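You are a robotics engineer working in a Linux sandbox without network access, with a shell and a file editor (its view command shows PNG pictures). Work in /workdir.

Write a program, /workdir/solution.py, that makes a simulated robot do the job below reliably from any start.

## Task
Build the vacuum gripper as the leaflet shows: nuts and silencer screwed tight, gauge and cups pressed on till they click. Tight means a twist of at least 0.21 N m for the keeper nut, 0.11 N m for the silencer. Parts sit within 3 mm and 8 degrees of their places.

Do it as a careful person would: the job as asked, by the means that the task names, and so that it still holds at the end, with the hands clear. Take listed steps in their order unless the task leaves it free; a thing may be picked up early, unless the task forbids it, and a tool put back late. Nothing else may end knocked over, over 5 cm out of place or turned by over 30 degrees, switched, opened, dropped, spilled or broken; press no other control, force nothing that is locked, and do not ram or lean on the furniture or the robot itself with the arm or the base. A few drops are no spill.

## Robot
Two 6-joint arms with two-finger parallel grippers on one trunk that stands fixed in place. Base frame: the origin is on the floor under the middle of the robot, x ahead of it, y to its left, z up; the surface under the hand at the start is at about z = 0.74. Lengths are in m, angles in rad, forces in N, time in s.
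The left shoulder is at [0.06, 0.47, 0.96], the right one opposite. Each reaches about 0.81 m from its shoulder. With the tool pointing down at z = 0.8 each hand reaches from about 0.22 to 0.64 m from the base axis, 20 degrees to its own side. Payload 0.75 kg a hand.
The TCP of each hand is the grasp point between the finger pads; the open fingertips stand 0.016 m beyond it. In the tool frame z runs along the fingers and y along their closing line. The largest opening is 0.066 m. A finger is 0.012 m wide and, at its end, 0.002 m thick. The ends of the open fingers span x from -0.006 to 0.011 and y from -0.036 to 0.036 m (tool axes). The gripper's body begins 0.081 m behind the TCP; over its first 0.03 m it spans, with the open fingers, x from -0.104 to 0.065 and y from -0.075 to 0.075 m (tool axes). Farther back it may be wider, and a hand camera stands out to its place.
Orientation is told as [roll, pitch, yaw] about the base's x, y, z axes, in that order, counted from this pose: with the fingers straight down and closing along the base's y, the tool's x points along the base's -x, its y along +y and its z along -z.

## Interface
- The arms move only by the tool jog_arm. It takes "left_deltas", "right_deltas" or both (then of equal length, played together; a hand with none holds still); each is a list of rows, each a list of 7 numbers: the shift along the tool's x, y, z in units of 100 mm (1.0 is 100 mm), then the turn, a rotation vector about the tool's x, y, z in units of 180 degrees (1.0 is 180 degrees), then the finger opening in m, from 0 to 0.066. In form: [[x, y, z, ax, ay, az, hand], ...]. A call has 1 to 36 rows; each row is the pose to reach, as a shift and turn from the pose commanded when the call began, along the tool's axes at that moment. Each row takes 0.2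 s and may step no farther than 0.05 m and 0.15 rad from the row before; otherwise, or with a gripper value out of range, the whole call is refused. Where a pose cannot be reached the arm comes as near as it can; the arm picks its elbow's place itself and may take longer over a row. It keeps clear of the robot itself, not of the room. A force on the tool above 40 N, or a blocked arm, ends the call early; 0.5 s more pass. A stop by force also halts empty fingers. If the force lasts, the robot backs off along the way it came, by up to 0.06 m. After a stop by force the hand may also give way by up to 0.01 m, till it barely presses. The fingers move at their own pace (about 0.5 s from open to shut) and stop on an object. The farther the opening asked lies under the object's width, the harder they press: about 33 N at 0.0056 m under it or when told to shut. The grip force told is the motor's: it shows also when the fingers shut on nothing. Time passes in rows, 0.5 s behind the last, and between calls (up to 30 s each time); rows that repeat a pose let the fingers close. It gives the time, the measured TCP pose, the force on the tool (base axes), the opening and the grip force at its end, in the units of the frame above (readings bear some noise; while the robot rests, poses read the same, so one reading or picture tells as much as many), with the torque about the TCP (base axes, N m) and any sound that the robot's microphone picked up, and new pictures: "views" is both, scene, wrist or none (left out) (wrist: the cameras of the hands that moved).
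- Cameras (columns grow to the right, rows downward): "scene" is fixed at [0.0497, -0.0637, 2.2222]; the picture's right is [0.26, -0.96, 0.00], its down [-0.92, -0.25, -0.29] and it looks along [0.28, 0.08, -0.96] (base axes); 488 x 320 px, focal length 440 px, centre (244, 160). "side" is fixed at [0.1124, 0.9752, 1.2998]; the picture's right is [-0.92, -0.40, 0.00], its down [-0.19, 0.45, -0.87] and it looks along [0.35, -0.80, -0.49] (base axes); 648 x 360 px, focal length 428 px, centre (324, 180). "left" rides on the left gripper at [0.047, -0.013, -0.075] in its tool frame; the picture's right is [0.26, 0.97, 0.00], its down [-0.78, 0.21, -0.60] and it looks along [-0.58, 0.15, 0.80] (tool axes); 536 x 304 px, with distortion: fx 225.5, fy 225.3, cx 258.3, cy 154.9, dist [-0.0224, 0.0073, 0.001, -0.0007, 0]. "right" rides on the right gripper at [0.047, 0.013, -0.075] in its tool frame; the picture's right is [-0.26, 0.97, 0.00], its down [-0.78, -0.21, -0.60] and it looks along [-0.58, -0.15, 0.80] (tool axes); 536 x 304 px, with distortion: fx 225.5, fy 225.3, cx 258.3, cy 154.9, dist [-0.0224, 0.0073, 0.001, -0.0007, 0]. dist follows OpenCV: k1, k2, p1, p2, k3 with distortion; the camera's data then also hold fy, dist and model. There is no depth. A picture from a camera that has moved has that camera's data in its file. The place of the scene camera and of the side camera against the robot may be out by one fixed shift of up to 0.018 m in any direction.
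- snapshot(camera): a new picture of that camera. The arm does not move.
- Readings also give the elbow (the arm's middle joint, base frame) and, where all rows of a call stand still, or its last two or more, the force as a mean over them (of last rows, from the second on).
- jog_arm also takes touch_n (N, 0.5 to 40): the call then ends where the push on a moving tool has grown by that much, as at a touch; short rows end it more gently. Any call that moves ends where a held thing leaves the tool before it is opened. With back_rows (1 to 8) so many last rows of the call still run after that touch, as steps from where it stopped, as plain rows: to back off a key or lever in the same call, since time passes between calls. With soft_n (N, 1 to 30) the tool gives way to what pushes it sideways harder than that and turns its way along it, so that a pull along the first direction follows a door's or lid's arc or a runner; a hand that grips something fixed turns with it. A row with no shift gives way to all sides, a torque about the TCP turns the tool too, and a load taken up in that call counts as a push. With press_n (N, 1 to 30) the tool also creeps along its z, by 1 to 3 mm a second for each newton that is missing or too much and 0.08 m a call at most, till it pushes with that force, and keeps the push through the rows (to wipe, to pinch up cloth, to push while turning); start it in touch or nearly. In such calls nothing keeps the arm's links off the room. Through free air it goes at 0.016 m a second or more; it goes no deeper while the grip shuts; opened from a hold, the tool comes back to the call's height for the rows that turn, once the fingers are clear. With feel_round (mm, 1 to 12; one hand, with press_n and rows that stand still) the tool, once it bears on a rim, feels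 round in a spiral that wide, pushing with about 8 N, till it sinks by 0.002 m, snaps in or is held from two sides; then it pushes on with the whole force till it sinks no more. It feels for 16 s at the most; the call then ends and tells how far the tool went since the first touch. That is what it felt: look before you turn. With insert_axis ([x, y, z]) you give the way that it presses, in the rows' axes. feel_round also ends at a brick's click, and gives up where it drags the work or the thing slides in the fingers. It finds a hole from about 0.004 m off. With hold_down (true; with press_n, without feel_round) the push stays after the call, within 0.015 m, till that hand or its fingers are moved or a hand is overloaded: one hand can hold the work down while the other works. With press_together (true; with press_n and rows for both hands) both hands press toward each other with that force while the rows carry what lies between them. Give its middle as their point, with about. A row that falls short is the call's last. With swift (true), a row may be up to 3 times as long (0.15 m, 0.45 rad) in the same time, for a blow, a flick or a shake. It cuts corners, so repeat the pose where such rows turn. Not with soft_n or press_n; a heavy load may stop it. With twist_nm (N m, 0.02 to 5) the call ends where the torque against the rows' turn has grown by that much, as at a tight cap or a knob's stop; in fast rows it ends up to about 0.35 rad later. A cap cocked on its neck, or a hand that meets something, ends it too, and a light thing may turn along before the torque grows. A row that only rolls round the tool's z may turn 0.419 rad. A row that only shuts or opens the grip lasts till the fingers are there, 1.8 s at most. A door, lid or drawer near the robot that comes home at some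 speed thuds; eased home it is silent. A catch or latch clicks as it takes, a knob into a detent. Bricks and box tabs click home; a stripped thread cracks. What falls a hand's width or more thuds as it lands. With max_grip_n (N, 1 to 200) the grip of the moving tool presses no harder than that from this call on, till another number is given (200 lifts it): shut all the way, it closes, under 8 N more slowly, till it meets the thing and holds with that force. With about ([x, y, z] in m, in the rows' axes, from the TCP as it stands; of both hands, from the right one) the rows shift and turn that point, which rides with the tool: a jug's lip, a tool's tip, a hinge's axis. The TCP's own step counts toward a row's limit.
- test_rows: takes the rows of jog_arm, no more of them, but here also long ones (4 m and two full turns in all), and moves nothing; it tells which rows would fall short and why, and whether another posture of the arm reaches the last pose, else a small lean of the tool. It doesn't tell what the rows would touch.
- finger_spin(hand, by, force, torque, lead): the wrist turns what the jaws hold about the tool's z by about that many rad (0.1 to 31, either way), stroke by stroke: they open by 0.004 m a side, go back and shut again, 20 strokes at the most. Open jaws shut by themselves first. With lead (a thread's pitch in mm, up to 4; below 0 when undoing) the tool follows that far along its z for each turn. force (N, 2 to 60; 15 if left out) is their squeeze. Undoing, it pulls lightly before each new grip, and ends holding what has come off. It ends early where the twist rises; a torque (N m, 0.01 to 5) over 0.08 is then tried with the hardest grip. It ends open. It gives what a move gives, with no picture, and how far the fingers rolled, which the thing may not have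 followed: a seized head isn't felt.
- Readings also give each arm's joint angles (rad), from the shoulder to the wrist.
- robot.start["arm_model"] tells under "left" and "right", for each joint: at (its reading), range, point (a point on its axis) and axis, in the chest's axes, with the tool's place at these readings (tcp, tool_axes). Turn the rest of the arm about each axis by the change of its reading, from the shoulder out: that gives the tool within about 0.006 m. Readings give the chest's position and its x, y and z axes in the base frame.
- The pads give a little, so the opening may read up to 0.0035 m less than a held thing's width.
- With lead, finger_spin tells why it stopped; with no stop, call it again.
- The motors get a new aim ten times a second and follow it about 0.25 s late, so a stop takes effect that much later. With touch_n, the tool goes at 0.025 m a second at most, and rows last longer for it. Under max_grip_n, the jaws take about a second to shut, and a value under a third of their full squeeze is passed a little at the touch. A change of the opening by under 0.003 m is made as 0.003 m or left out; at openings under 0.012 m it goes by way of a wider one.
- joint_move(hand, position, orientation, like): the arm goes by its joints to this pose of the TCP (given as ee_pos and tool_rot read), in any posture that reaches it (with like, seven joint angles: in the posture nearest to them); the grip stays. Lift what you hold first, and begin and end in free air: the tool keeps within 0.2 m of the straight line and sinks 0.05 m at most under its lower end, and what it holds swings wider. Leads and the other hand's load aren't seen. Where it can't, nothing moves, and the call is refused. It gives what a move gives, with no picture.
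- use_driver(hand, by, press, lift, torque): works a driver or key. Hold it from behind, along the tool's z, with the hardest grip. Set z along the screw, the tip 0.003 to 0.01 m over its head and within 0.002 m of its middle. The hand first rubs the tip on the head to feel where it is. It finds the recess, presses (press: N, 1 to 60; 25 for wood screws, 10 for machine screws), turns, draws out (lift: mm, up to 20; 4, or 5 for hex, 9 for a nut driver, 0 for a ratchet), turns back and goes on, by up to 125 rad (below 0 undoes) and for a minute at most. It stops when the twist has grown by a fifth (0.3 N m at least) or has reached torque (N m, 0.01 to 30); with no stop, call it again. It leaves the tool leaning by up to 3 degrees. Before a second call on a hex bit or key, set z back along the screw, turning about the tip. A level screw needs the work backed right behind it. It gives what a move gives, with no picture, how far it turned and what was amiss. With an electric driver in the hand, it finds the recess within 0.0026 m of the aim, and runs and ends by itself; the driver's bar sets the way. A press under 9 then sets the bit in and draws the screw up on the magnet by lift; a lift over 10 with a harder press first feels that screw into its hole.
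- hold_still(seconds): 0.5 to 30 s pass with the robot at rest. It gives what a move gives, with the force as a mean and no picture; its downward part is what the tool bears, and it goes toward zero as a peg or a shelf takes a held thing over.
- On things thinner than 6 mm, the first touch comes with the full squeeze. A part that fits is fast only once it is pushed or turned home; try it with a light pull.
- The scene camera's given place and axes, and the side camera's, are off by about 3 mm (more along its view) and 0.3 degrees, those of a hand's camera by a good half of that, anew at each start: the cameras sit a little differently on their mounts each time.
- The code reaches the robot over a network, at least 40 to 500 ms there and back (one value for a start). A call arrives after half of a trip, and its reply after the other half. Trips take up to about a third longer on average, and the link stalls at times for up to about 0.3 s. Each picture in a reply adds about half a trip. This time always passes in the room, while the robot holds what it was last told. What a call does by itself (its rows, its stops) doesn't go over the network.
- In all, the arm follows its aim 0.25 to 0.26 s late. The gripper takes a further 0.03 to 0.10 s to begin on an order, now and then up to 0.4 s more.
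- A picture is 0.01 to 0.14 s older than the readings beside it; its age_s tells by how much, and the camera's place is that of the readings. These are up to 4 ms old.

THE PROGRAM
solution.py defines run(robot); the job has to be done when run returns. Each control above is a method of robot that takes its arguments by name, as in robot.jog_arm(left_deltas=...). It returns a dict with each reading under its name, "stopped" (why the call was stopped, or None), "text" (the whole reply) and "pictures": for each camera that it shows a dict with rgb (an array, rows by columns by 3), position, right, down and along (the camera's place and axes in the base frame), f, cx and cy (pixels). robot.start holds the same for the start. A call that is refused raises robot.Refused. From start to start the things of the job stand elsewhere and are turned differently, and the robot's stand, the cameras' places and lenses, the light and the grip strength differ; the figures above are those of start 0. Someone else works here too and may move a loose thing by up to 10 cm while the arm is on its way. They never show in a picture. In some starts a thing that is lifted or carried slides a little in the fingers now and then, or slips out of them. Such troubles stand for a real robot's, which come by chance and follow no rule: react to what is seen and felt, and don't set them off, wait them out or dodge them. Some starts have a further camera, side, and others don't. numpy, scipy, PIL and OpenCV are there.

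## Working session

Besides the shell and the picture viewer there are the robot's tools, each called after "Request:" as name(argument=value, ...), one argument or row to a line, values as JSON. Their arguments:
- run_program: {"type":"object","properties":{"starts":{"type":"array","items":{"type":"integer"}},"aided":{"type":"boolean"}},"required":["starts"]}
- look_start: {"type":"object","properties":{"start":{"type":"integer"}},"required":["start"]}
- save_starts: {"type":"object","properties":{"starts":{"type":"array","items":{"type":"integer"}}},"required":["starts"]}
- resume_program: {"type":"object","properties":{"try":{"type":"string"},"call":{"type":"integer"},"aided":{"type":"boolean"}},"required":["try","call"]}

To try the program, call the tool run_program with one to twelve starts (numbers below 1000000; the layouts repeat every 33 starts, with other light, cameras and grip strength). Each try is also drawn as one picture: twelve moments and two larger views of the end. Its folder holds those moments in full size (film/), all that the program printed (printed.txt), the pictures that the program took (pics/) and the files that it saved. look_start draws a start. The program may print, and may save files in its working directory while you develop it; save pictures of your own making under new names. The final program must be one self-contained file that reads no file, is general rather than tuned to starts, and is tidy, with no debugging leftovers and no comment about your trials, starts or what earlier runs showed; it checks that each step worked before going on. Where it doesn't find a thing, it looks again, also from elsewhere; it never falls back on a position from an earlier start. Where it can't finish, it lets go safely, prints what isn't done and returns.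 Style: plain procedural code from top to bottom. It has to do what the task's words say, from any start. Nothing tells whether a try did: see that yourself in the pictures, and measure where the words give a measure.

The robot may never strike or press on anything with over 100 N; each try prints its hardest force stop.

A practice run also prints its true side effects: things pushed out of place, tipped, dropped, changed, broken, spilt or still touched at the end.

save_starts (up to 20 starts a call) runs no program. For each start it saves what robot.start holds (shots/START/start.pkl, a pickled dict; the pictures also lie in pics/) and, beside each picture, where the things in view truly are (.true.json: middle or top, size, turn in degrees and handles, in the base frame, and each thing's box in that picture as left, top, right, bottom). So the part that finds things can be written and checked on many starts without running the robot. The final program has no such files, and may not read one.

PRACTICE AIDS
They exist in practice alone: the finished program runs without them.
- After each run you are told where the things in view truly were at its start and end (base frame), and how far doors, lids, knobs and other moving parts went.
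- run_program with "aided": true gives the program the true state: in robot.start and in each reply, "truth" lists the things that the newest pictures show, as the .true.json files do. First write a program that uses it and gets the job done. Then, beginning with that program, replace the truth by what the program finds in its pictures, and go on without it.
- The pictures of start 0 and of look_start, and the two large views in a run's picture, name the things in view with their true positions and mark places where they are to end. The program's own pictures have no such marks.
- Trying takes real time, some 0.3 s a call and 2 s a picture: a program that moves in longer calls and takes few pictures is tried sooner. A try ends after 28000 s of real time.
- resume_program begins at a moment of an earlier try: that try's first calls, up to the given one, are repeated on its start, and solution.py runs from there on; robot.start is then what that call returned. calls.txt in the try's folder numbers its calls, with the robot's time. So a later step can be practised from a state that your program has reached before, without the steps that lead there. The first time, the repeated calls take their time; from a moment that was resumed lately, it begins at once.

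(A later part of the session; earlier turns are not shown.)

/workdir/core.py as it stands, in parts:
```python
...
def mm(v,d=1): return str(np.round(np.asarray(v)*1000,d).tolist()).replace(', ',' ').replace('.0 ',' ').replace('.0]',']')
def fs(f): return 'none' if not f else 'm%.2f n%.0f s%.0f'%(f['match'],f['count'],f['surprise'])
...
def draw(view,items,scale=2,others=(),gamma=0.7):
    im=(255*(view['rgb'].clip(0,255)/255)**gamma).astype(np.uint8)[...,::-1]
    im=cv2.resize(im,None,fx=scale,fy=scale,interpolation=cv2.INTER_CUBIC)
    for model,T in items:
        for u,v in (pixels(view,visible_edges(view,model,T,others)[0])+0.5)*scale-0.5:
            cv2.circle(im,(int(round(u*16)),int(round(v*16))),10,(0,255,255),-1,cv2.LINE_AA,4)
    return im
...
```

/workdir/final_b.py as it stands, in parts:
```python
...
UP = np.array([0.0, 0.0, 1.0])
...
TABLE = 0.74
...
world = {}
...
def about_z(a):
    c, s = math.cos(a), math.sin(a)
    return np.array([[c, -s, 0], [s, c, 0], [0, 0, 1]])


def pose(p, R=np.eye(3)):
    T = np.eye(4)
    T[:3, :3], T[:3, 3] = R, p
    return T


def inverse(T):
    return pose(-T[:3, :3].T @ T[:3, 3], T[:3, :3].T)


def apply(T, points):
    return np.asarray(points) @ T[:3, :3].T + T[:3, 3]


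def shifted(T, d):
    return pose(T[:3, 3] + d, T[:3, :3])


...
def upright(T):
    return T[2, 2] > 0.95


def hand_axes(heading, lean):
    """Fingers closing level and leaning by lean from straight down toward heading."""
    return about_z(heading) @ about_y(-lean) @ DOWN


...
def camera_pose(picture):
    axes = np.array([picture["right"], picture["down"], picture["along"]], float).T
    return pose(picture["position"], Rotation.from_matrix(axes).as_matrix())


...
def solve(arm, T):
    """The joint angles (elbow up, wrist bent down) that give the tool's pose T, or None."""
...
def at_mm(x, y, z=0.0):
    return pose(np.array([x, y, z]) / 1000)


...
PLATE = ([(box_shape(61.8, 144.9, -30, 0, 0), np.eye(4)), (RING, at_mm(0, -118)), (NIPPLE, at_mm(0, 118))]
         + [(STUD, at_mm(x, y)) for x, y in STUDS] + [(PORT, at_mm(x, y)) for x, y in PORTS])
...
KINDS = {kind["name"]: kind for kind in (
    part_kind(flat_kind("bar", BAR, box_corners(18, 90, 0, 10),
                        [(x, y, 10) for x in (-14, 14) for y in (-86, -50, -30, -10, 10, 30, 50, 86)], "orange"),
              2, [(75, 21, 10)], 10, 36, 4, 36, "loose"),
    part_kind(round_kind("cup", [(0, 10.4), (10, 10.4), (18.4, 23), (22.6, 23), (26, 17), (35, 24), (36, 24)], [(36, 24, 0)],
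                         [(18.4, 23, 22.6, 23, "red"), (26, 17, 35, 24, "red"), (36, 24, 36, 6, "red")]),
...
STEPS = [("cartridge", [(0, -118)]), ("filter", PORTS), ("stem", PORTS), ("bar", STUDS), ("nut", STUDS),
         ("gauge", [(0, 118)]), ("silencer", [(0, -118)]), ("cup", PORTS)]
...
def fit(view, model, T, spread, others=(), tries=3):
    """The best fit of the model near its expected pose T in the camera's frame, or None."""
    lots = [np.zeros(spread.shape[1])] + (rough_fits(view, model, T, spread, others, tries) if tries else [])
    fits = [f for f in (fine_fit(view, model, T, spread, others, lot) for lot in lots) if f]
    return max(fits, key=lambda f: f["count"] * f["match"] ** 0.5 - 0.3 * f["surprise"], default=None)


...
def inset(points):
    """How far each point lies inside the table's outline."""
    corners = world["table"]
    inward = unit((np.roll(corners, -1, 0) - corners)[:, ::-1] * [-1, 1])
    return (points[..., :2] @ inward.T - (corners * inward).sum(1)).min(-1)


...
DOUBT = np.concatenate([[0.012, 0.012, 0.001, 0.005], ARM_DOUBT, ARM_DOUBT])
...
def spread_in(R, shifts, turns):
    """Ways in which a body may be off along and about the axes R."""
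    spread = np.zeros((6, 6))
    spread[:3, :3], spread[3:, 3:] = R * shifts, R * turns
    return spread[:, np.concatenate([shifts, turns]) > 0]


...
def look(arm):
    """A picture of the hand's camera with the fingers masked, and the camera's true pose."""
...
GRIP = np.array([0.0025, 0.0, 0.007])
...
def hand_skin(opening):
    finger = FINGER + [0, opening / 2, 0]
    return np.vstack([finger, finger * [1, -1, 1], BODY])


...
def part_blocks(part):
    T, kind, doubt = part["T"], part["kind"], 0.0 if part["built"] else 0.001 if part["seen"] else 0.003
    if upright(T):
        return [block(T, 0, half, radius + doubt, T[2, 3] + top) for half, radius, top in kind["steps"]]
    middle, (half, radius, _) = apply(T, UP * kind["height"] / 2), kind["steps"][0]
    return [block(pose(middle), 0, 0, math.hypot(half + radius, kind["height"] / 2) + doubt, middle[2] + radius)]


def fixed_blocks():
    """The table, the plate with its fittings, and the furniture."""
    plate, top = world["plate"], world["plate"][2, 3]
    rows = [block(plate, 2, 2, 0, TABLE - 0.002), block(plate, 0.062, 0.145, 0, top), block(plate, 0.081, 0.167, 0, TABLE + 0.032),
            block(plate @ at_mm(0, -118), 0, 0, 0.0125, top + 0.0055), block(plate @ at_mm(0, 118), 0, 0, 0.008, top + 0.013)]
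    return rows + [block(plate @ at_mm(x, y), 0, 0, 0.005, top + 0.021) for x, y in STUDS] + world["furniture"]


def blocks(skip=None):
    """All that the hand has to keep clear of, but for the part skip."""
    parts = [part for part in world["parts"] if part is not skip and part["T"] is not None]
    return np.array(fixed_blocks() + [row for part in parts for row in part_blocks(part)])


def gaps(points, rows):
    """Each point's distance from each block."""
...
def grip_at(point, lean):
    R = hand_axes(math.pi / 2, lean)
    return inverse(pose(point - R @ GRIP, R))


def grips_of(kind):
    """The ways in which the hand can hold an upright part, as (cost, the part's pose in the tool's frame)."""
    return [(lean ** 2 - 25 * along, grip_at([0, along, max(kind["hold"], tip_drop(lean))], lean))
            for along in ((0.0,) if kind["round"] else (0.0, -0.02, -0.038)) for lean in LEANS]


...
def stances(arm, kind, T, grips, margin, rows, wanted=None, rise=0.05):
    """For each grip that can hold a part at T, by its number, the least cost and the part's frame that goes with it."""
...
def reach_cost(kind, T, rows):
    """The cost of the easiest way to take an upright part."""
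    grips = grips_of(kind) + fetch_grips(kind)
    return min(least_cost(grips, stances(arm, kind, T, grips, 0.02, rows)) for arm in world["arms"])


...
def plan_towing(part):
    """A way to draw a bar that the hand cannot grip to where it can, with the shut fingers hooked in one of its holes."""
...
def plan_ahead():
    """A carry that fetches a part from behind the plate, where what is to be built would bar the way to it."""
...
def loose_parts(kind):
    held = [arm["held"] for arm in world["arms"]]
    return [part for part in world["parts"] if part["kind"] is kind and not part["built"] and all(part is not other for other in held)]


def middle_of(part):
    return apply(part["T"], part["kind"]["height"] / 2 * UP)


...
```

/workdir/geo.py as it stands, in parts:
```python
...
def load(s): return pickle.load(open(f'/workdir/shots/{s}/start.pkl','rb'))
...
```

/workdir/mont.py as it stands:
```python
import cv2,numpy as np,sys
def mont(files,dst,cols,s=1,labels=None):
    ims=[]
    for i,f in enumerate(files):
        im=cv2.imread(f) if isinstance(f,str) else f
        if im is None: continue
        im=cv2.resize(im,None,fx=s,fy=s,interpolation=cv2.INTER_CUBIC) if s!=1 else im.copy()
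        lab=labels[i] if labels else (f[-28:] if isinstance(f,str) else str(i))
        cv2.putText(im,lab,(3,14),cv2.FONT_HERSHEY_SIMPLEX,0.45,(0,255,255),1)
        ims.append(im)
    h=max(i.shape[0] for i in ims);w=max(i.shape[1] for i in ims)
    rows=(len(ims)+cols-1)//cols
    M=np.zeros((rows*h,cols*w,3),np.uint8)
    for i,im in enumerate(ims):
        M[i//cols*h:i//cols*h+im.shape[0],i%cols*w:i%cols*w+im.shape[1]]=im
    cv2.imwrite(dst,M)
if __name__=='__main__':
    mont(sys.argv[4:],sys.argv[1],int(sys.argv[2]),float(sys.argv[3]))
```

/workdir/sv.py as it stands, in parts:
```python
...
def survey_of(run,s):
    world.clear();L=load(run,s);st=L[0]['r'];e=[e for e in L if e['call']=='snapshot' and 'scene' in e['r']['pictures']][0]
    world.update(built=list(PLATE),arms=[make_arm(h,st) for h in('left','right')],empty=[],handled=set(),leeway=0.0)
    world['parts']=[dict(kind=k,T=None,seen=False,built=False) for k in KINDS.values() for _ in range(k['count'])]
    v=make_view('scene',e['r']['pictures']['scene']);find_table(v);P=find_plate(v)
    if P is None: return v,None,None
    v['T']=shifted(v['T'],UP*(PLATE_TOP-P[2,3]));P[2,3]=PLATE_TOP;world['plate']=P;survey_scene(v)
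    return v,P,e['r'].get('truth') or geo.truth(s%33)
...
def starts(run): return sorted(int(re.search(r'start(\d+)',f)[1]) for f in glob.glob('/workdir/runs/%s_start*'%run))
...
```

View /workdir/v/a.jpg

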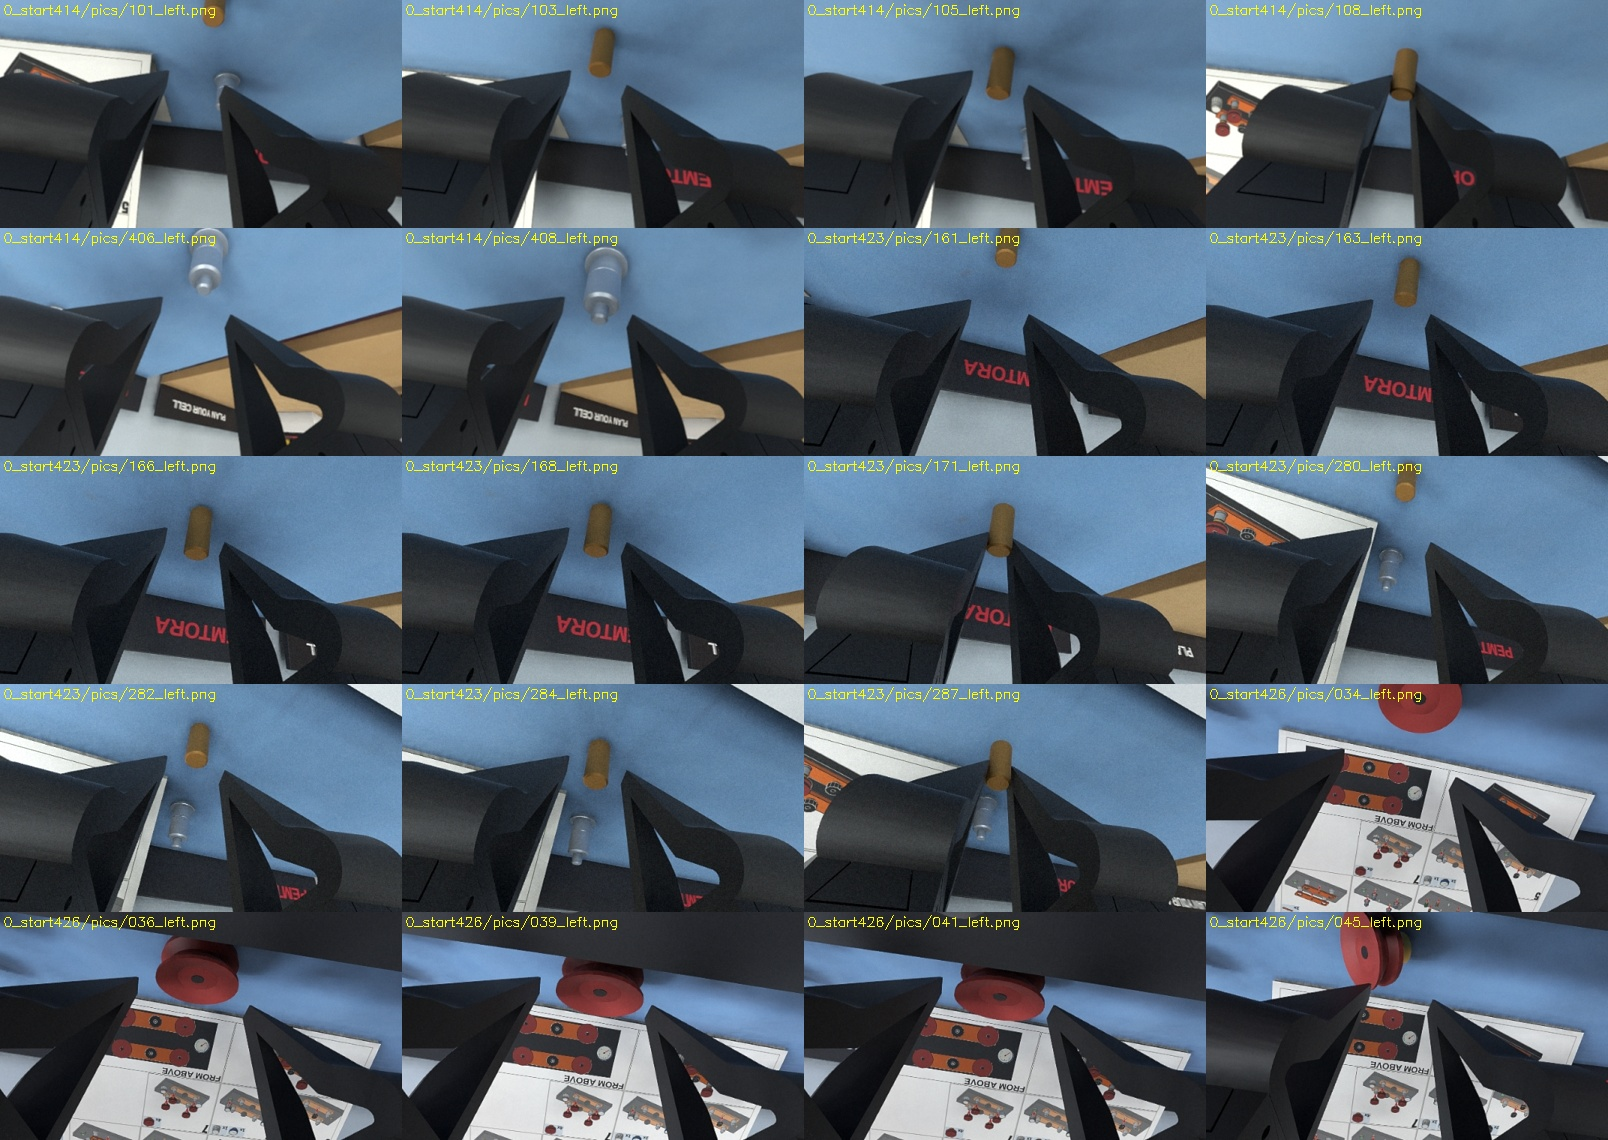

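```bash
cd /workdir && cat geo.py | head -30; cat pl.py; python - <<'E'
from sv import *
survey_of('028',starts('028')[0]);L=load('028',starts('028')[0]);st=L[0]['r']
print(np.round(st['arm_model']['left']['range'],3).tolist());a=world['arms'][0];print(a['upper'],a['fore'],a['tool'],a['shoulder'])
print([np.round(L[-1]['arms'][h]['offsets'],3) for h in('left','right')])
for z in(0.755,0.77,0.78,0.787):
  row=[]
  for lean in np.radians([30,40,45,50,55,60,65,70]):
    best=0;lim=None
    for r in np.arange(0.6,0.82,0.001):
        R=hand_axes(0,lean);T=pose(np.array([0.06+r,0.47,z])-R@GRIP,R);q=solve(a,T)
        if q is not None and q[1]<1.228 and q[2]>0.25: best=r;lim=q
    low=apply(T,hand_skin(0.03))[:,2].min()-TABLE
    row.append('%.3f(q2 %.2f q4 %.2f low %.0f)'%(best,lim[2],lim[4],low*1000))
  print(z,*row)
E
ls runs | sed 's/_start/ /' | awk '{a[$1]=a[$1]" "$2} END{for(k in a) print k,a[k]}' | sort | tail -12; df -h /workdir | tail -1
```

```text
import numpy as np,cv2,pickle,json
def load(s): return pickle.load(open(f'/workdir/shots/{s}/start.pkl','rb'))
def ray(p,u,v):
    x=np.array([[[u,v]]],float)
    K=np.array([[p['f'],0,p['cx']],[0,p.get('fy',p['f']),p['cy']],[0,0,1]])
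    n=cv2.undistortPoints(x,K,np.array(p.get('dist',np.zeros(5)),float))[0,0]
    d=n[0]*np.array(p['right'])+n[1]*np.array(p['down'])+np.array(p['along'])
    return np.array(p['position']),d/np.linalg.norm(d)
def onz(p,u,v,z):
    o,d=ray(p,u,v);return o+d*(z-o[2])/d[2]
def tri(rs):
    A=np.zeros((3,3));b=np.zeros(3)
    for o,d in rs:
        M=np.eye(3)-np.outer(d,d);A+=M;b+=M@o
    return np.linalg.solve(A,b)
def proj(p,X):
    X=np.atleast_2d(X)-np.array(p['position'])
    x=X@np.array(p['right']);y=X@np.array(p['down']);z=X@np.array(p['along'])
    x=x/z;y=y/z
    if 'dist' in p:
        k1,k2,p1,p2,k3=p['dist'];r2=x*x+y*y;g=1+k1*r2+k2*r2*r2
        x,y=x*g+2*p1*x*y+p2*(r2+2*x*x),y*g+p1*(r2+2*y*y)+2*p2*x*y
    return np.stack([p['f']*x+p['cx'],p.get('fy',p['f'])*y+p['cy']],-1)
def truth(s,c='scene'): return json.load(open(f'/workdir/shots/{s}/pics/000_{c}.true.json'))['things']
def ortho(p,z,x0=0.15,x1=0.9,y0=-0.6,y1=0.75,res=0.002):
    xs=np.arange(x1,x0,-res);ys=np.arange(y1,y0,-res)
    Xg,Yg=np.meshgrid(xs,ys,indexing='ij')
    uv=proj(p,np.stack([Xg.ravel(),Yg.ravel(),np.full(Xg.size,z)],1)).reshape(*Xg.shape,2).astype(np.float32)
    return cv2.remap(p['rgb'],uv[...,0],uv[...,1],cv2.INTER_CUBIC)
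"""offline plan check: whole job on truth/scene positions"""
from sv import *
def why(kind,seat):
    G=grips_of(kind);s=' puts%s'%[len(seat_stances(a,kind,seat,G,blocks())) for a in world['arms']]
    for p in loose_parts(kind):
        if p['T'] is None: s+=' lost';continue
        R=blocks(p);g=gaps(middle_of(p)[None]*[1,1,0]+[0,0,0.745],R)[0];k=np.argsort(g)[1:3]
        s+=' at%s gets%s free%s near%s'%(mm(p['T'][:2,3],0),[len(stances(a,kind,p['T'],G,0.02,R)) for a in world['arms']],[len(stances(a,kind,p['T'],G,0.02,R[:1])) for a in world['arms']],[(round(1000*g[i]),round(1000*(R[i,7]-TABLE))) for i in k])
    return s
def plan_all(verbose=False):
    out=[];make=0
    for name,places in STEPS:
        kind=KINDS[name]
        for xy in places:
            seat=world['plate']@at_mm(*xy,kind['seat']);t=time.time()
            for hop in range(7):
                for p in loose_parts(kind): p['seen']=p['seen'] or (p['T'] is not None and not upright(p['T']))
                c=next_carry(kind,seat)
                if c is None: out.append('NOPLAN:%s%s'%(name,xy)+why(kind,seat));break
                lean=round(math.degrees(math.acos(min(1,-c['grip'][2,2]))))
                if verbose: print(name,xy,c['arm']['name'],c.get('final','tow'),'%.1f'%c['cost'],lean,mm(c['from'][:2,3],0),mm(c['to'][:2,3],0),'%.1fs'%(time.time()-t))
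                if c['cost']>6: out.append('%s:c%.0f'%(name,c['cost']))
                if 'tow' in c: c['final']=False;out.append('TOW%s/%d->%s yaw%.0f'%(mm(c['tow'][:2],0),lean,mm(c['to'][:2,3],0),math.degrees(yaw_of(c['to']))))
                if c['final']:
                    c['part'].update(T=seat,built=True)
                    if kind['joint']=='thread': out.append('%s%.1f/%d'%(name[:3],arc_of(c['arm'],kind,seat,c['grip'],blocks(c['part']))[0],lean))
                    break
                c['part'].update(T=c['to'],seen=True);make+=1;out+=['early:'+c['part']['kind']['name']]*(c['part']['kind'] is not kind)
            else: out.append('LOOP:'+name)
            if c is None or not c['final']:
                L=[p for p in loose_parts(kind)];L[0].update(T=seat,built=True)
    return 'hops %d'%make,*out
if __name__=='__main__':
 for run in sys.argv[1].split(','):
  for s in list(map(int,sys.argv[2:])) or starts(run):
    t=time.time();survey_of(run,s);print(s,*plan_all(len(sys.argv)==3),'%.0fs'%(time.time()-t),flush=True)
[[-3.054, 3.054], [-1.815, 1.222], [0.0, 0.0], [0.035, 3.107], [-3.054, 3.054], [-1.833, 2.199], [-3.054, 3.054]]
[ 0.05952595 -0.          0.29997492] 0.3000454965501065 0.1997157480020041 [0.06 0.47 0.96]
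[array([-0.016, -0.011,  0.   ,  0.025,  0.022,  0.032]), array([-0.026, -0.005, -0.   ,  0.085, -0.013, -0.009])]
0.755 0.695(q2 0.59 q4 0.81 low 4) 0.719(q2 0.66 q4 0.56 low 5) 0.729(q2 0.69 q4 0.44 low 5) 0.736(q2 0.74 q4 0.30 low 5) 0.741(q2 0.79 q4 0.16 low 5) 0.743(q2 0.85 q4 0.02 low 4) 0.742(q2 0.91 q4 0.13 low -4) 0.738(q2 0.98 q4 0.28 low -14)
0.77 0.698(q2 0.54 q4 0.86 low 19) 0.724(q2 0.60 q4 0.62 low 20) 0.734(q2 0.64 q4 0.49 low 20) 0.742(q2 0.68 q4 0.36 low 20) 0.747(q2 0.74 q4 0.21 low 20) 0.751(q2 0.79 q4 0.08 low 19) 0.751(q2 0.85 q4 0.07 low 11) 0.748(q2 0.92 q4 0.22 low 1)
0.78 0.700(q2 0.50 q4 0.89 low 29) 0.726(q2 0.57 q4 0.65 low 30) 0.736(q2 0.62 q4 0.52 low 30) 0.745(q2 0.65 q4 0.39 low 30) 0.751(q2 0.71 q4 0.25 low 30) 0.755(q2 0.76 q4 0.11 low 29) 0.756(q2 0.82 q4 0.03 low 21) 0.754(q2 0.88 q4 0.19 low 11)
0.787 0.701(q2 0.48 q4 0.92 low 36) 0.727(q2 0.55 q4 0.67 low 37) 0.738(q2 0.59 q4 0.54 low 37) 0.747(q2 0.63 q4 0.41 low 37) 0.754(q2 0.68 q4 0.28 low 37) 0.758(q2 0.73 q4 0.14 low 36) 0.760(q2 0.79 q4 0.01 low 28) 0.758(q2 0.85 q4 0.16 low 18)
019  0 12 4
020  100 101 102 103 104 105 106 107 108 109 99
021  110 111 112 113 114 115 116 117 118 119 120 121
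022  122 123 124
023  125 126 127 128 129 130
024  130
025  132 142 143 144 149 150 151 152 156 158 160 164
026  166 167 168 169 170 171 172 173 174 177 182 185
027  178 179 180 181 186 187 188 190 199 202 206 207
028  210 212 214 219 220 224 226 229 232 235 239 240
029  330 332 333 335 336 337 340 341 343 345 347 361
030  406 408 409 414 415 416 419 420 421 423 425 426
/dev/vda        252G   17G   65G  20% /
```

```bash
cd /workdir && cat > worlds.py <<'E'
"""cache of surveyed worlds, one a layout"""
from sv import *
import pickle
def table():
    out={}
    for run in('028','027','026','025','023','022','021','020'):
        for s in starts(run): out.setdefault(s%33,(run,s))
    return out
def get(l):
    W=pickle.load(open('/workdir/worlds.pkl','rb'))[l];world.clear();world.update(W);world['built']=list(PLATE)
    for p in world['parts']: p['kind']=KINDS[p['kind']]
    world['felt wrong']=[];world['doubt']=np.diag(DOUBT**2)
def stage(name):
    """build all steps before this kind"""
    for n,places in STEPS:
        if n==name: break
        for xy,p in zip(places,loose_parts(KINDS[n])): p.update(T=world['plate']@at_mm(*xy,KINDS[n]['seat']),built=True)
if __name__=='__main__':
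    out={}
    for l,(run,s) in sorted(table().items()):
        v,P,tr=survey_of(run,s);W={k:world[k] for k in('arms','plate','table','furniture','covers','empty','handled','leeway')}
        W['covers']=[(a,list(b)) for a,b in W['covers']];W['parts']=[dict(p,kind=p['kind']['name']) for p in world['parts']];out[l]=pickle.loads(pickle.dumps(W))
        print(l,run,s,mm(P[:2,3],0),'lost',[p['kind'] for p in W['parts'] if p['T'] is None],'leaflet',mm(world['furniture'][1][:2],0),round(world['furniture'][1][5]*1000),'table',mm(world['table'].min(0),0),mm(world['table'].max(0),0),flush=True)
    pickle.dump(out,open('worlds.pkl','wb'))
E
timeout 570 python worlds.py
```

```text
0 025 132 [490 108] lost [] leaflet [791 152] 218 table [242 -531] [923 750]
1 028 232 [492 146] lost [] leaflet [775 160] 217 table [245 -498] [926 786]
2 026 167 [491 7] lost [] leaflet [787 44] 220 table [239 -633] [923 654]
3 026 168 [493 -8] lost [] leaflet [790 53] 220 table [245 -651] [935 639]
4 028 235 [489 11] lost [] leaflet [776 -40] 223 table [245 -627] [926 651]
5 026 170 [474 -3] lost [] leaflet [767 33] 220 table [230 -639] [908 639]
6 026 171 [482 -8] lost [] leaflet [745 6] 220 table [239 -648] [914 630]
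7 026 172 [533 55] lost [] leaflet [834 68] 200 table [287 -588] [971 702]
8 028 239 [489 109] lost [] leaflet [780 97] 213 table [245 -525] [923 750]
9 028 240 [486 212] lost [] leaflet [780 178] 215 table [236 -432] [926 858]
10 025 142 [496 151] lost [] leaflet [774 59] 230 table [251 -495] [935 795]
11 025 143 [447 49] lost [] leaflet [716 56] 218 table [170 -591] [881 687]
12 028 210 [387 -1] lost [] leaflet [681 16] 218 table [170 -639] [824 642]
13 027 178 [447 54] lost [] leaflet [756 114] 214 table [170 -585] [884 693]
14 028 212 [496 -5] lost [] leaflet [785 -13] 207 table [248 -651] [941 636]
15 027 180 [472 5] lost [] leaflet [764 102] 220 table [227 -636] [905 648]
16 028 214 [485 105] lost [] leaflet [786 69] 221 table [242 -537] [923 747]
17 026 182 [487 114] lost [] leaflet [733 151] 220 table [245 -525] [923 756]
18 025 150 [530 12] lost [] leaflet [818 111] 217 table [287 -624] [965 654]
19 025 151 [425 50] lost [] leaflet [699 85] 220 table [170 -594] [821 690]
20 026 185 [487 -5] lost [] leaflet [795 10] 218 table [236 -639] [917 639]
21 028 219 [442 47] lost [] leaflet [736 55] 219 table [170 -594] [884 690]
22 028 220 [439 -48] lost [] leaflet [735 -112] 221 table [170 -687] [878 588]
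23 027 188 [493 -102] lost [] leaflet [776 -73] 210 table [251 -744] [929 537]
24 025 156 [476 49] lost [] leaflet [777 85] 220 table [233 -594] [911 687]
25 027 190 [478 -2] lost [] leaflet [770 37] 218 table [227 -645] [917 642]
26 028 224 [490 44] lost [] leaflet [763 40] 218 table [242 -600] [929 687]
27 023 126 [495 90] lost [] leaflet [808 91] 218 table [251 -549] [932 726]
28 028 226 [476 45] lost [] leaflet [768 78] 221 table [230 -567] [860 687]
29 023 128 [489 97] lost [] leaflet [791 73] 219 table [239 -546] [929 741]
30 023 129 [491 99] lost [] leaflet [800 88] 220 table [242 -546] [926 744]
31 028 229 [433 57] lost [] leaflet [695 23] 220 table [170 -579] [869 699]
32 025 164 [493 -6] lost [] leaflet [782 42] 220 table [242 -645] [923 633]
```

```bash
cd /workdir && cat > mc.py <<'E'
"""moved parts: share with no plan. python mc.py first step"""
from worlds import *
import collections
core.inspect=lambda p:p.update(seen=True)
def cases(l,n=3):
    get(l);rng=np.random.default_rng(l);out=[]
    for k,p in enumerate(world['parts']):
        rows=blocks(p)[1:];got=0
        for _ in range(40):
            T=shifted(p['T'],rng.uniform(0.04,0.1)*about_z(rng.uniform(0,6.28))[:,0]);C=apply(T,p['kind']['corners']*[1,1,0])+0.002*UP
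            if inset(C).min()>0.005 and gaps(C,rows).min()>0.002 and upright(T): out.append((k,T));got+=1
            if got==n: break
    return out
def cause(p):
    P=middle_of(p)*[1,1,0]+[0,0,0.745];r=min(np.linalg.norm(P[:2]-a['shoulder'][:2]) for a in world['arms']);F=np.array(fixed_blocks());g=gaps(P[None],F)[0]
    return 'r%.0f plate%.0f stand%.0f leaf%.0f rail%.0f'%(1000*r,1000*g[2],1000*g[7],1000*g[8],1000*g[-1])
if __name__=='__main__':
  tot=bad=0
  for l in range(int(sys.argv[1]),33,int(sys.argv[2])):
    for k,T in cases(l):
        get(l);p=world['parts'][k];kind=p['kind'];stage(kind['name']);p.update(T=T,seen=True);tot+=1
        rows=np.array(fixed_blocks()+[r for q in world['parts'] if q['built'] for r in part_blocks(q)]);G=grips_of(kind)[::3]
        if any(stances(a,kind,T,G,0.02,rows) for a in world['arms']): continue
        world['leeway']=0.004
        if reach_cost(kind,T,rows)<math.inf: continue
        early=reach_cost(kind,T,np.array(fixed_blocks()))<math.inf
        if not kind['round'] and plan_towing(p): continue
        bad+=1;print(l,k,kind['name'],mm(T[:2,3],0),cause(p),'OK-if-early'*early,flush=True)
  print('total',tot,'bad',bad)
E
(timeout 560 python mc.py 0 2 > /tmp/mc0.txt 2>&1 &) ; timeout 560 python mc.py 1 2 > /tmp/mc1.txt 2>&1; sleep 5; cat /tmp/mc0.txt /tmp/mc1.txt
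```

```text
Traceback (most recent call last):
  File "/workdir/mc.py", line 28, in <module>
    bad+=1;print(l,k,kind['name'],mm(T[:2,3],0),cause(p),'OK-if-early'*early,flush=True)
                                                         ~~~~~~~~~~~~~^~~~~~
TypeError: can't multiply sequence by non-int of type 'numpy.bool'
1 2 cup [788 -210] r773 plate286 stand615 leaf151 rail592 
Traceback (most recent call last):
  File "/workdir/mc.py", line 28, in <module>
    bad+=1;print(l,k,kind['name'],mm(T[:2,3],0),cause(p),'OK-if-early'*early,flush=True)
                                                         ~~~~~~~~~~~~~^~~~~~
TypeError: can't multiply sequence by non-int of type 'numpy.bool'
```

```bash
cd /workdir && sed -i "s/'OK-if-early'\*early/'OK-if-early'*bool(early)/" mc.py; export OMP_NUM_THREADS=1 OPENBLAS_NUM_THREADS=1; (timeout 560 python mc.py 0 2 > /tmp/mc0.txt 2>&1 &) ; time timeout 560 python mc.py 1 2 > /tmp/mc1.txt 2>&1; sleep 15; cat /tmp/mc0.txt /tmp/mc1.txt
```

```text
2 10 silencer [593 -7] r706 plate22 stand420 leaf97 rail216 OK-if-early
2 15 stem [808 314] r764 plate275 stand635 leaf49 rail209 
10 6 cartridge [815 595] r765 plate365 stand642 leaf307 rail213 
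10 12 filter [816 416] r758 plate258 stand643 leaf127 rail211 
16 3 cup [810 -364] r758 plate388 stand637 leaf212 rail705 
20 9 gauge [670 -31] r751 plate102 stand497 leaf25 rail237 
20 9 gauge [653 -15] r747 plate85 stand480 leaf42 rail216 
20 13 filter [676 -26] r759 plate108 stand503 leaf19 rail234 
26 7 nut [792 -281] r756 plate272 stand619 leaf103 rail562 
26 10 silencer [841 347] r791 plate303 stand668 leaf86 rail246 
26 10 silencer [816 439] r757 plate335 stand643 leaf180 rail220 
total 966 bad 11
1 2 cup [788 -210] r773 plate286 stand615 leaf151 rail592 
1 7 nut [619 56] r696 plate45 stand446 leaf47 rail295 OK-if-early
3 5 cup [779 -222] r760 plate211 stand606 leaf55 rail452 
7 6 cartridge [728 123] r753 plate114 stand555 leaf12 rail158 
7 14 filter [722 67] r775 plate108 stand549 leaf11 rail205 
13 7 nut [762 -213] r748 plate255 stand589 leaf110 rail512 
total 900 bad 6
real	0m59.349s
user	0m48.611s
sys	0m9.398s
```

```bash
cd /workdir && sed -n 28,52p runs/030_start426/calls.txt | tr '\n' ';'; python - <<'E'
from worlds import *
for l in range(33):
    get(l)
    while True:
        c=plan_ahead()
        if not c: break
        g=apply(inverse(c['grip']),GRIP);print(l,c['part']['kind']['name'],mm(c['from'][:2,3],0),c['arm']['name'],'cost %.1f'%c['cost'],'grip at',mm(g),'lean',round(math.degrees(math.acos(-c['grip'][2,2]))),flush=True)
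        c['part'].update(T=c['to'],seen=True)
E
P=runs/030_start426/pics; python mont.py v/a.jpg 2 1.5 $P/039_left.png $P/041_left.png $P/045_left.png $(ls $P | grep png | sort -n | awk -F_ '$1>45 && $1<60' | head -1 | sed "s#^#$P/#")
```

```text
28 88.3 s jog_arm;29 88.5 s snapshot;30 90.4 s jog_arm;31 90.7 s snapshot;32 93.0 s jog_arm;33 94.4 s jog_arm;34 94.7 s snapshot;35 97.0 s jog_arm;36 98.4 s jog_arm;37 99.8 s jog_arm;38 107.0 s jog_arm;39 107.3 s snapshot;40 115.4 s jog_arm;41 115.7 s snapshot;42 118.3 s jog_arm;43 118.6 s snapshot;44 121.0 s jog_arm;45 121.3 s snapshot;46 123.1 s jog_arm;47 123.4 s snapshot;48 125.2 s jog_arm;49 125.6 s snapshot;50 127.3 s jog_arm;51 128.7 s jog_arm;52 129.0 s snapshot;0 cup [606 100] left cost 2.2 grip at [0 0 37] lean 25
4 stem [613 3] right cost 4.3 grip at [-0 -0 41] lean 43
4 cup [606 -84] right cost 2.7 grip at [0 0 37] lean 25
5 stem [590 4] left cost 3.1 grip at [-0 -0 41] lean 38
10 cup [627 57] left cost 2.7 grip at [-0 -0 28] lean 35
20 filter [611 -11] right cost 4.9 grip at [0 0 31] lean 38
20 cup [596 -127] right cost 1.3 grip at [0 0 28] lean 20
21 cup [551 -37] right cost 2.4 grip at [0 0 37] lean 25
22 cup [579 -61] right cost 1.1 grip at [-0 0 28] lean 30
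24 cup [590 -43] right cost 2.8 grip at [0 0 37] lean 30
28 cup [585 -83] right cost 2.2 grip at [0 0 28] lean 25
30 cup [599 40] left cost 4.0 grip at [-0 0 37] lean 38
32 cup [624 16] left cost 5.7 grip at [-0 -0 37] lean 43
```

View /workdir/v/a.jpg

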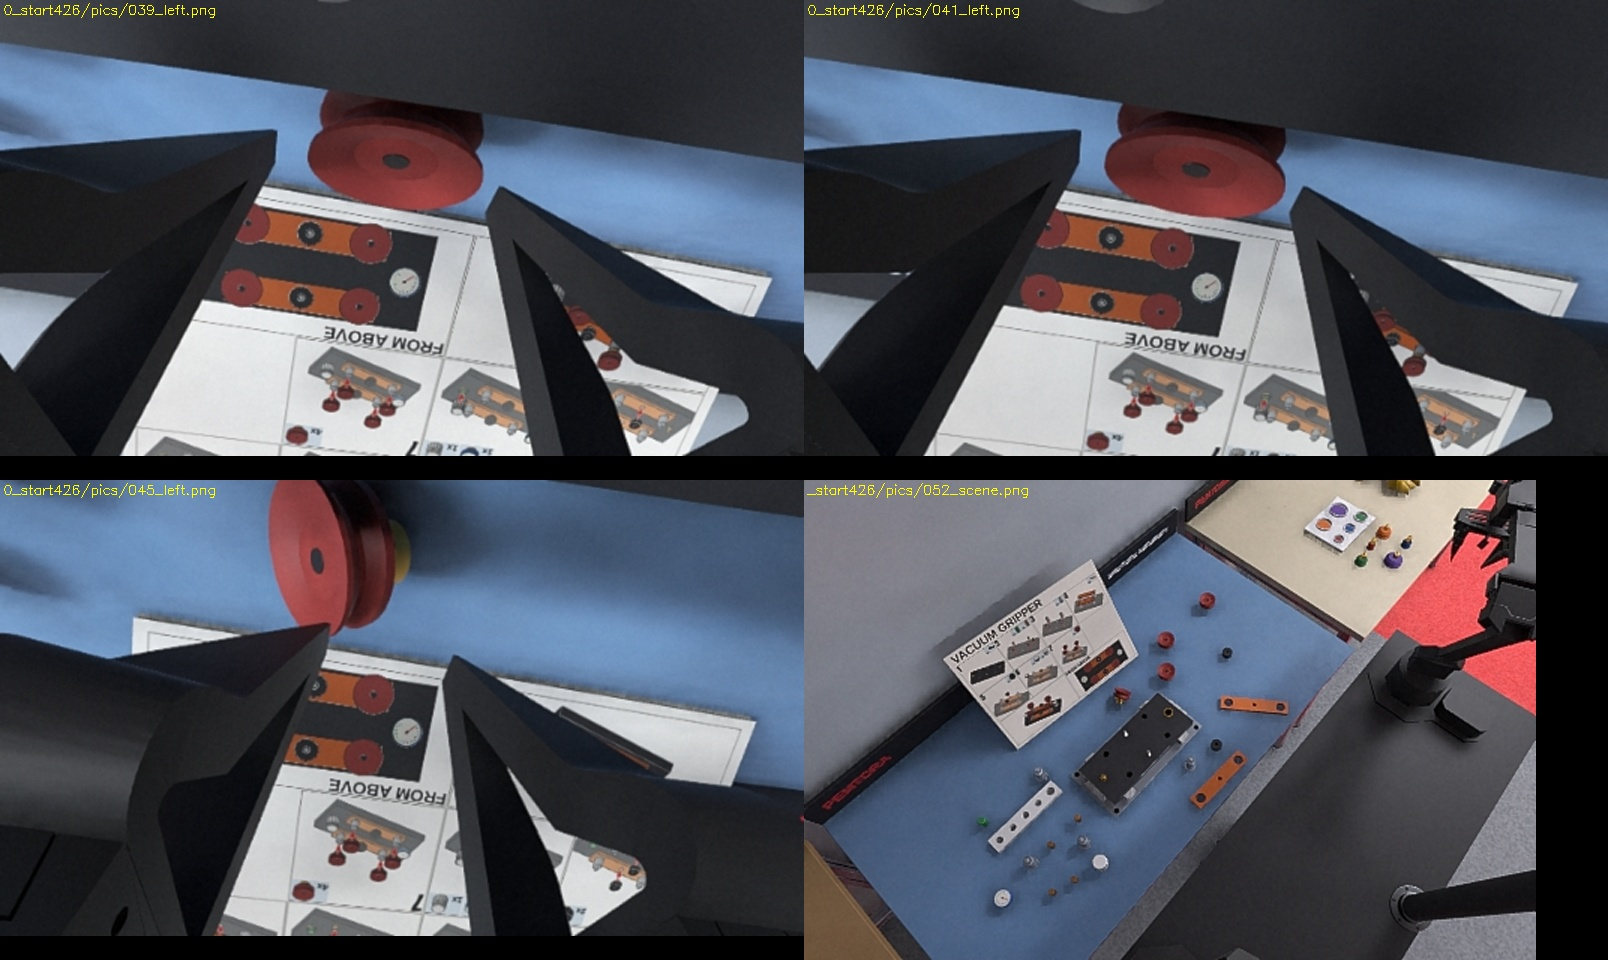

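```bash
cd /workdir && cat > op.py <<'E'
"""pictures of a clean run"""
from worlds import *
import json
def pic(run,s,n):
    f=[f for f in glob.glob('/workdir/runs/%s_start%d/pics/%03d_*.png'%(run,s,n)) if 'side' not in f][0];j=json.load(open(f[:-3]+'json'));j['rgb']=cv2.imread(f)[...,::-1];return re.search(r'_([a-z]+).png',f)[1],j
def hand_view(run,s,n,opening=0.066):
    name,j=pic(run,s,n);arm=[a for a in world['arms'] if a['name']==name][0];arm['q']=solve(arm,camera_pose(j)@inverse(arm['given mount']));arm['opening']=opening
    class R:
        def snapshot(s,camera): return {'pictures':{camera:j}}
    world['robot']=R();world['heard']='';return look(arm)
E
python - <<'E'
from op import *
get(30);ims=[]
for n in(36,39,41):
    v=hand_view('030',426,n);arm=v['arm'];k=KINDS['cup'];back=inverse(arm['mount'])
    T=back@grip_at([0,0,0.037],math.radians(37.5))
    if n==36: T=shifted(T,-0.018*T[:3,2])
    v['free'][:int(62 if n>36 else 5)]=0
    f=fit(v,k['model'],T,spread_in(back[:3,:3],[0.005]*3,[0.03]*3),(),6)
    print(n,fs(f),'lip centre in tool',mm(apply(arm['mount']@f['T'],[0,0,0.0355])),'wanted',mm(apply(arm['mount']@T,[0,0,0.0355])),'axis',(arm['mount']@f['T'])[:3,2].round(2))
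    ims.append(draw(v,[(k['model'],f['T'])],3)[100:600,450:1150])
mont.mont(ims,'v/a.jpg',3,0.8)
E
```

```text
36 m0.65 n164 s2 lip centre in tool [9.2 -1.1 19.2] wanted [14.4 -0 22.5] axis [-0.61  0.02 -0.8 ]
39 m0.73 n148 s1 lip centre in tool [5.1 0.2 9.8] wanted [3.4 -0 8.2] axis [-0.61  0.02 -0.79]
41 m0.75 n161 s1 lip centre in tool [4 -0.7 5.9] wanted [3.4 -0 8.2] axis [-0.61  0.02 -0.79]
```

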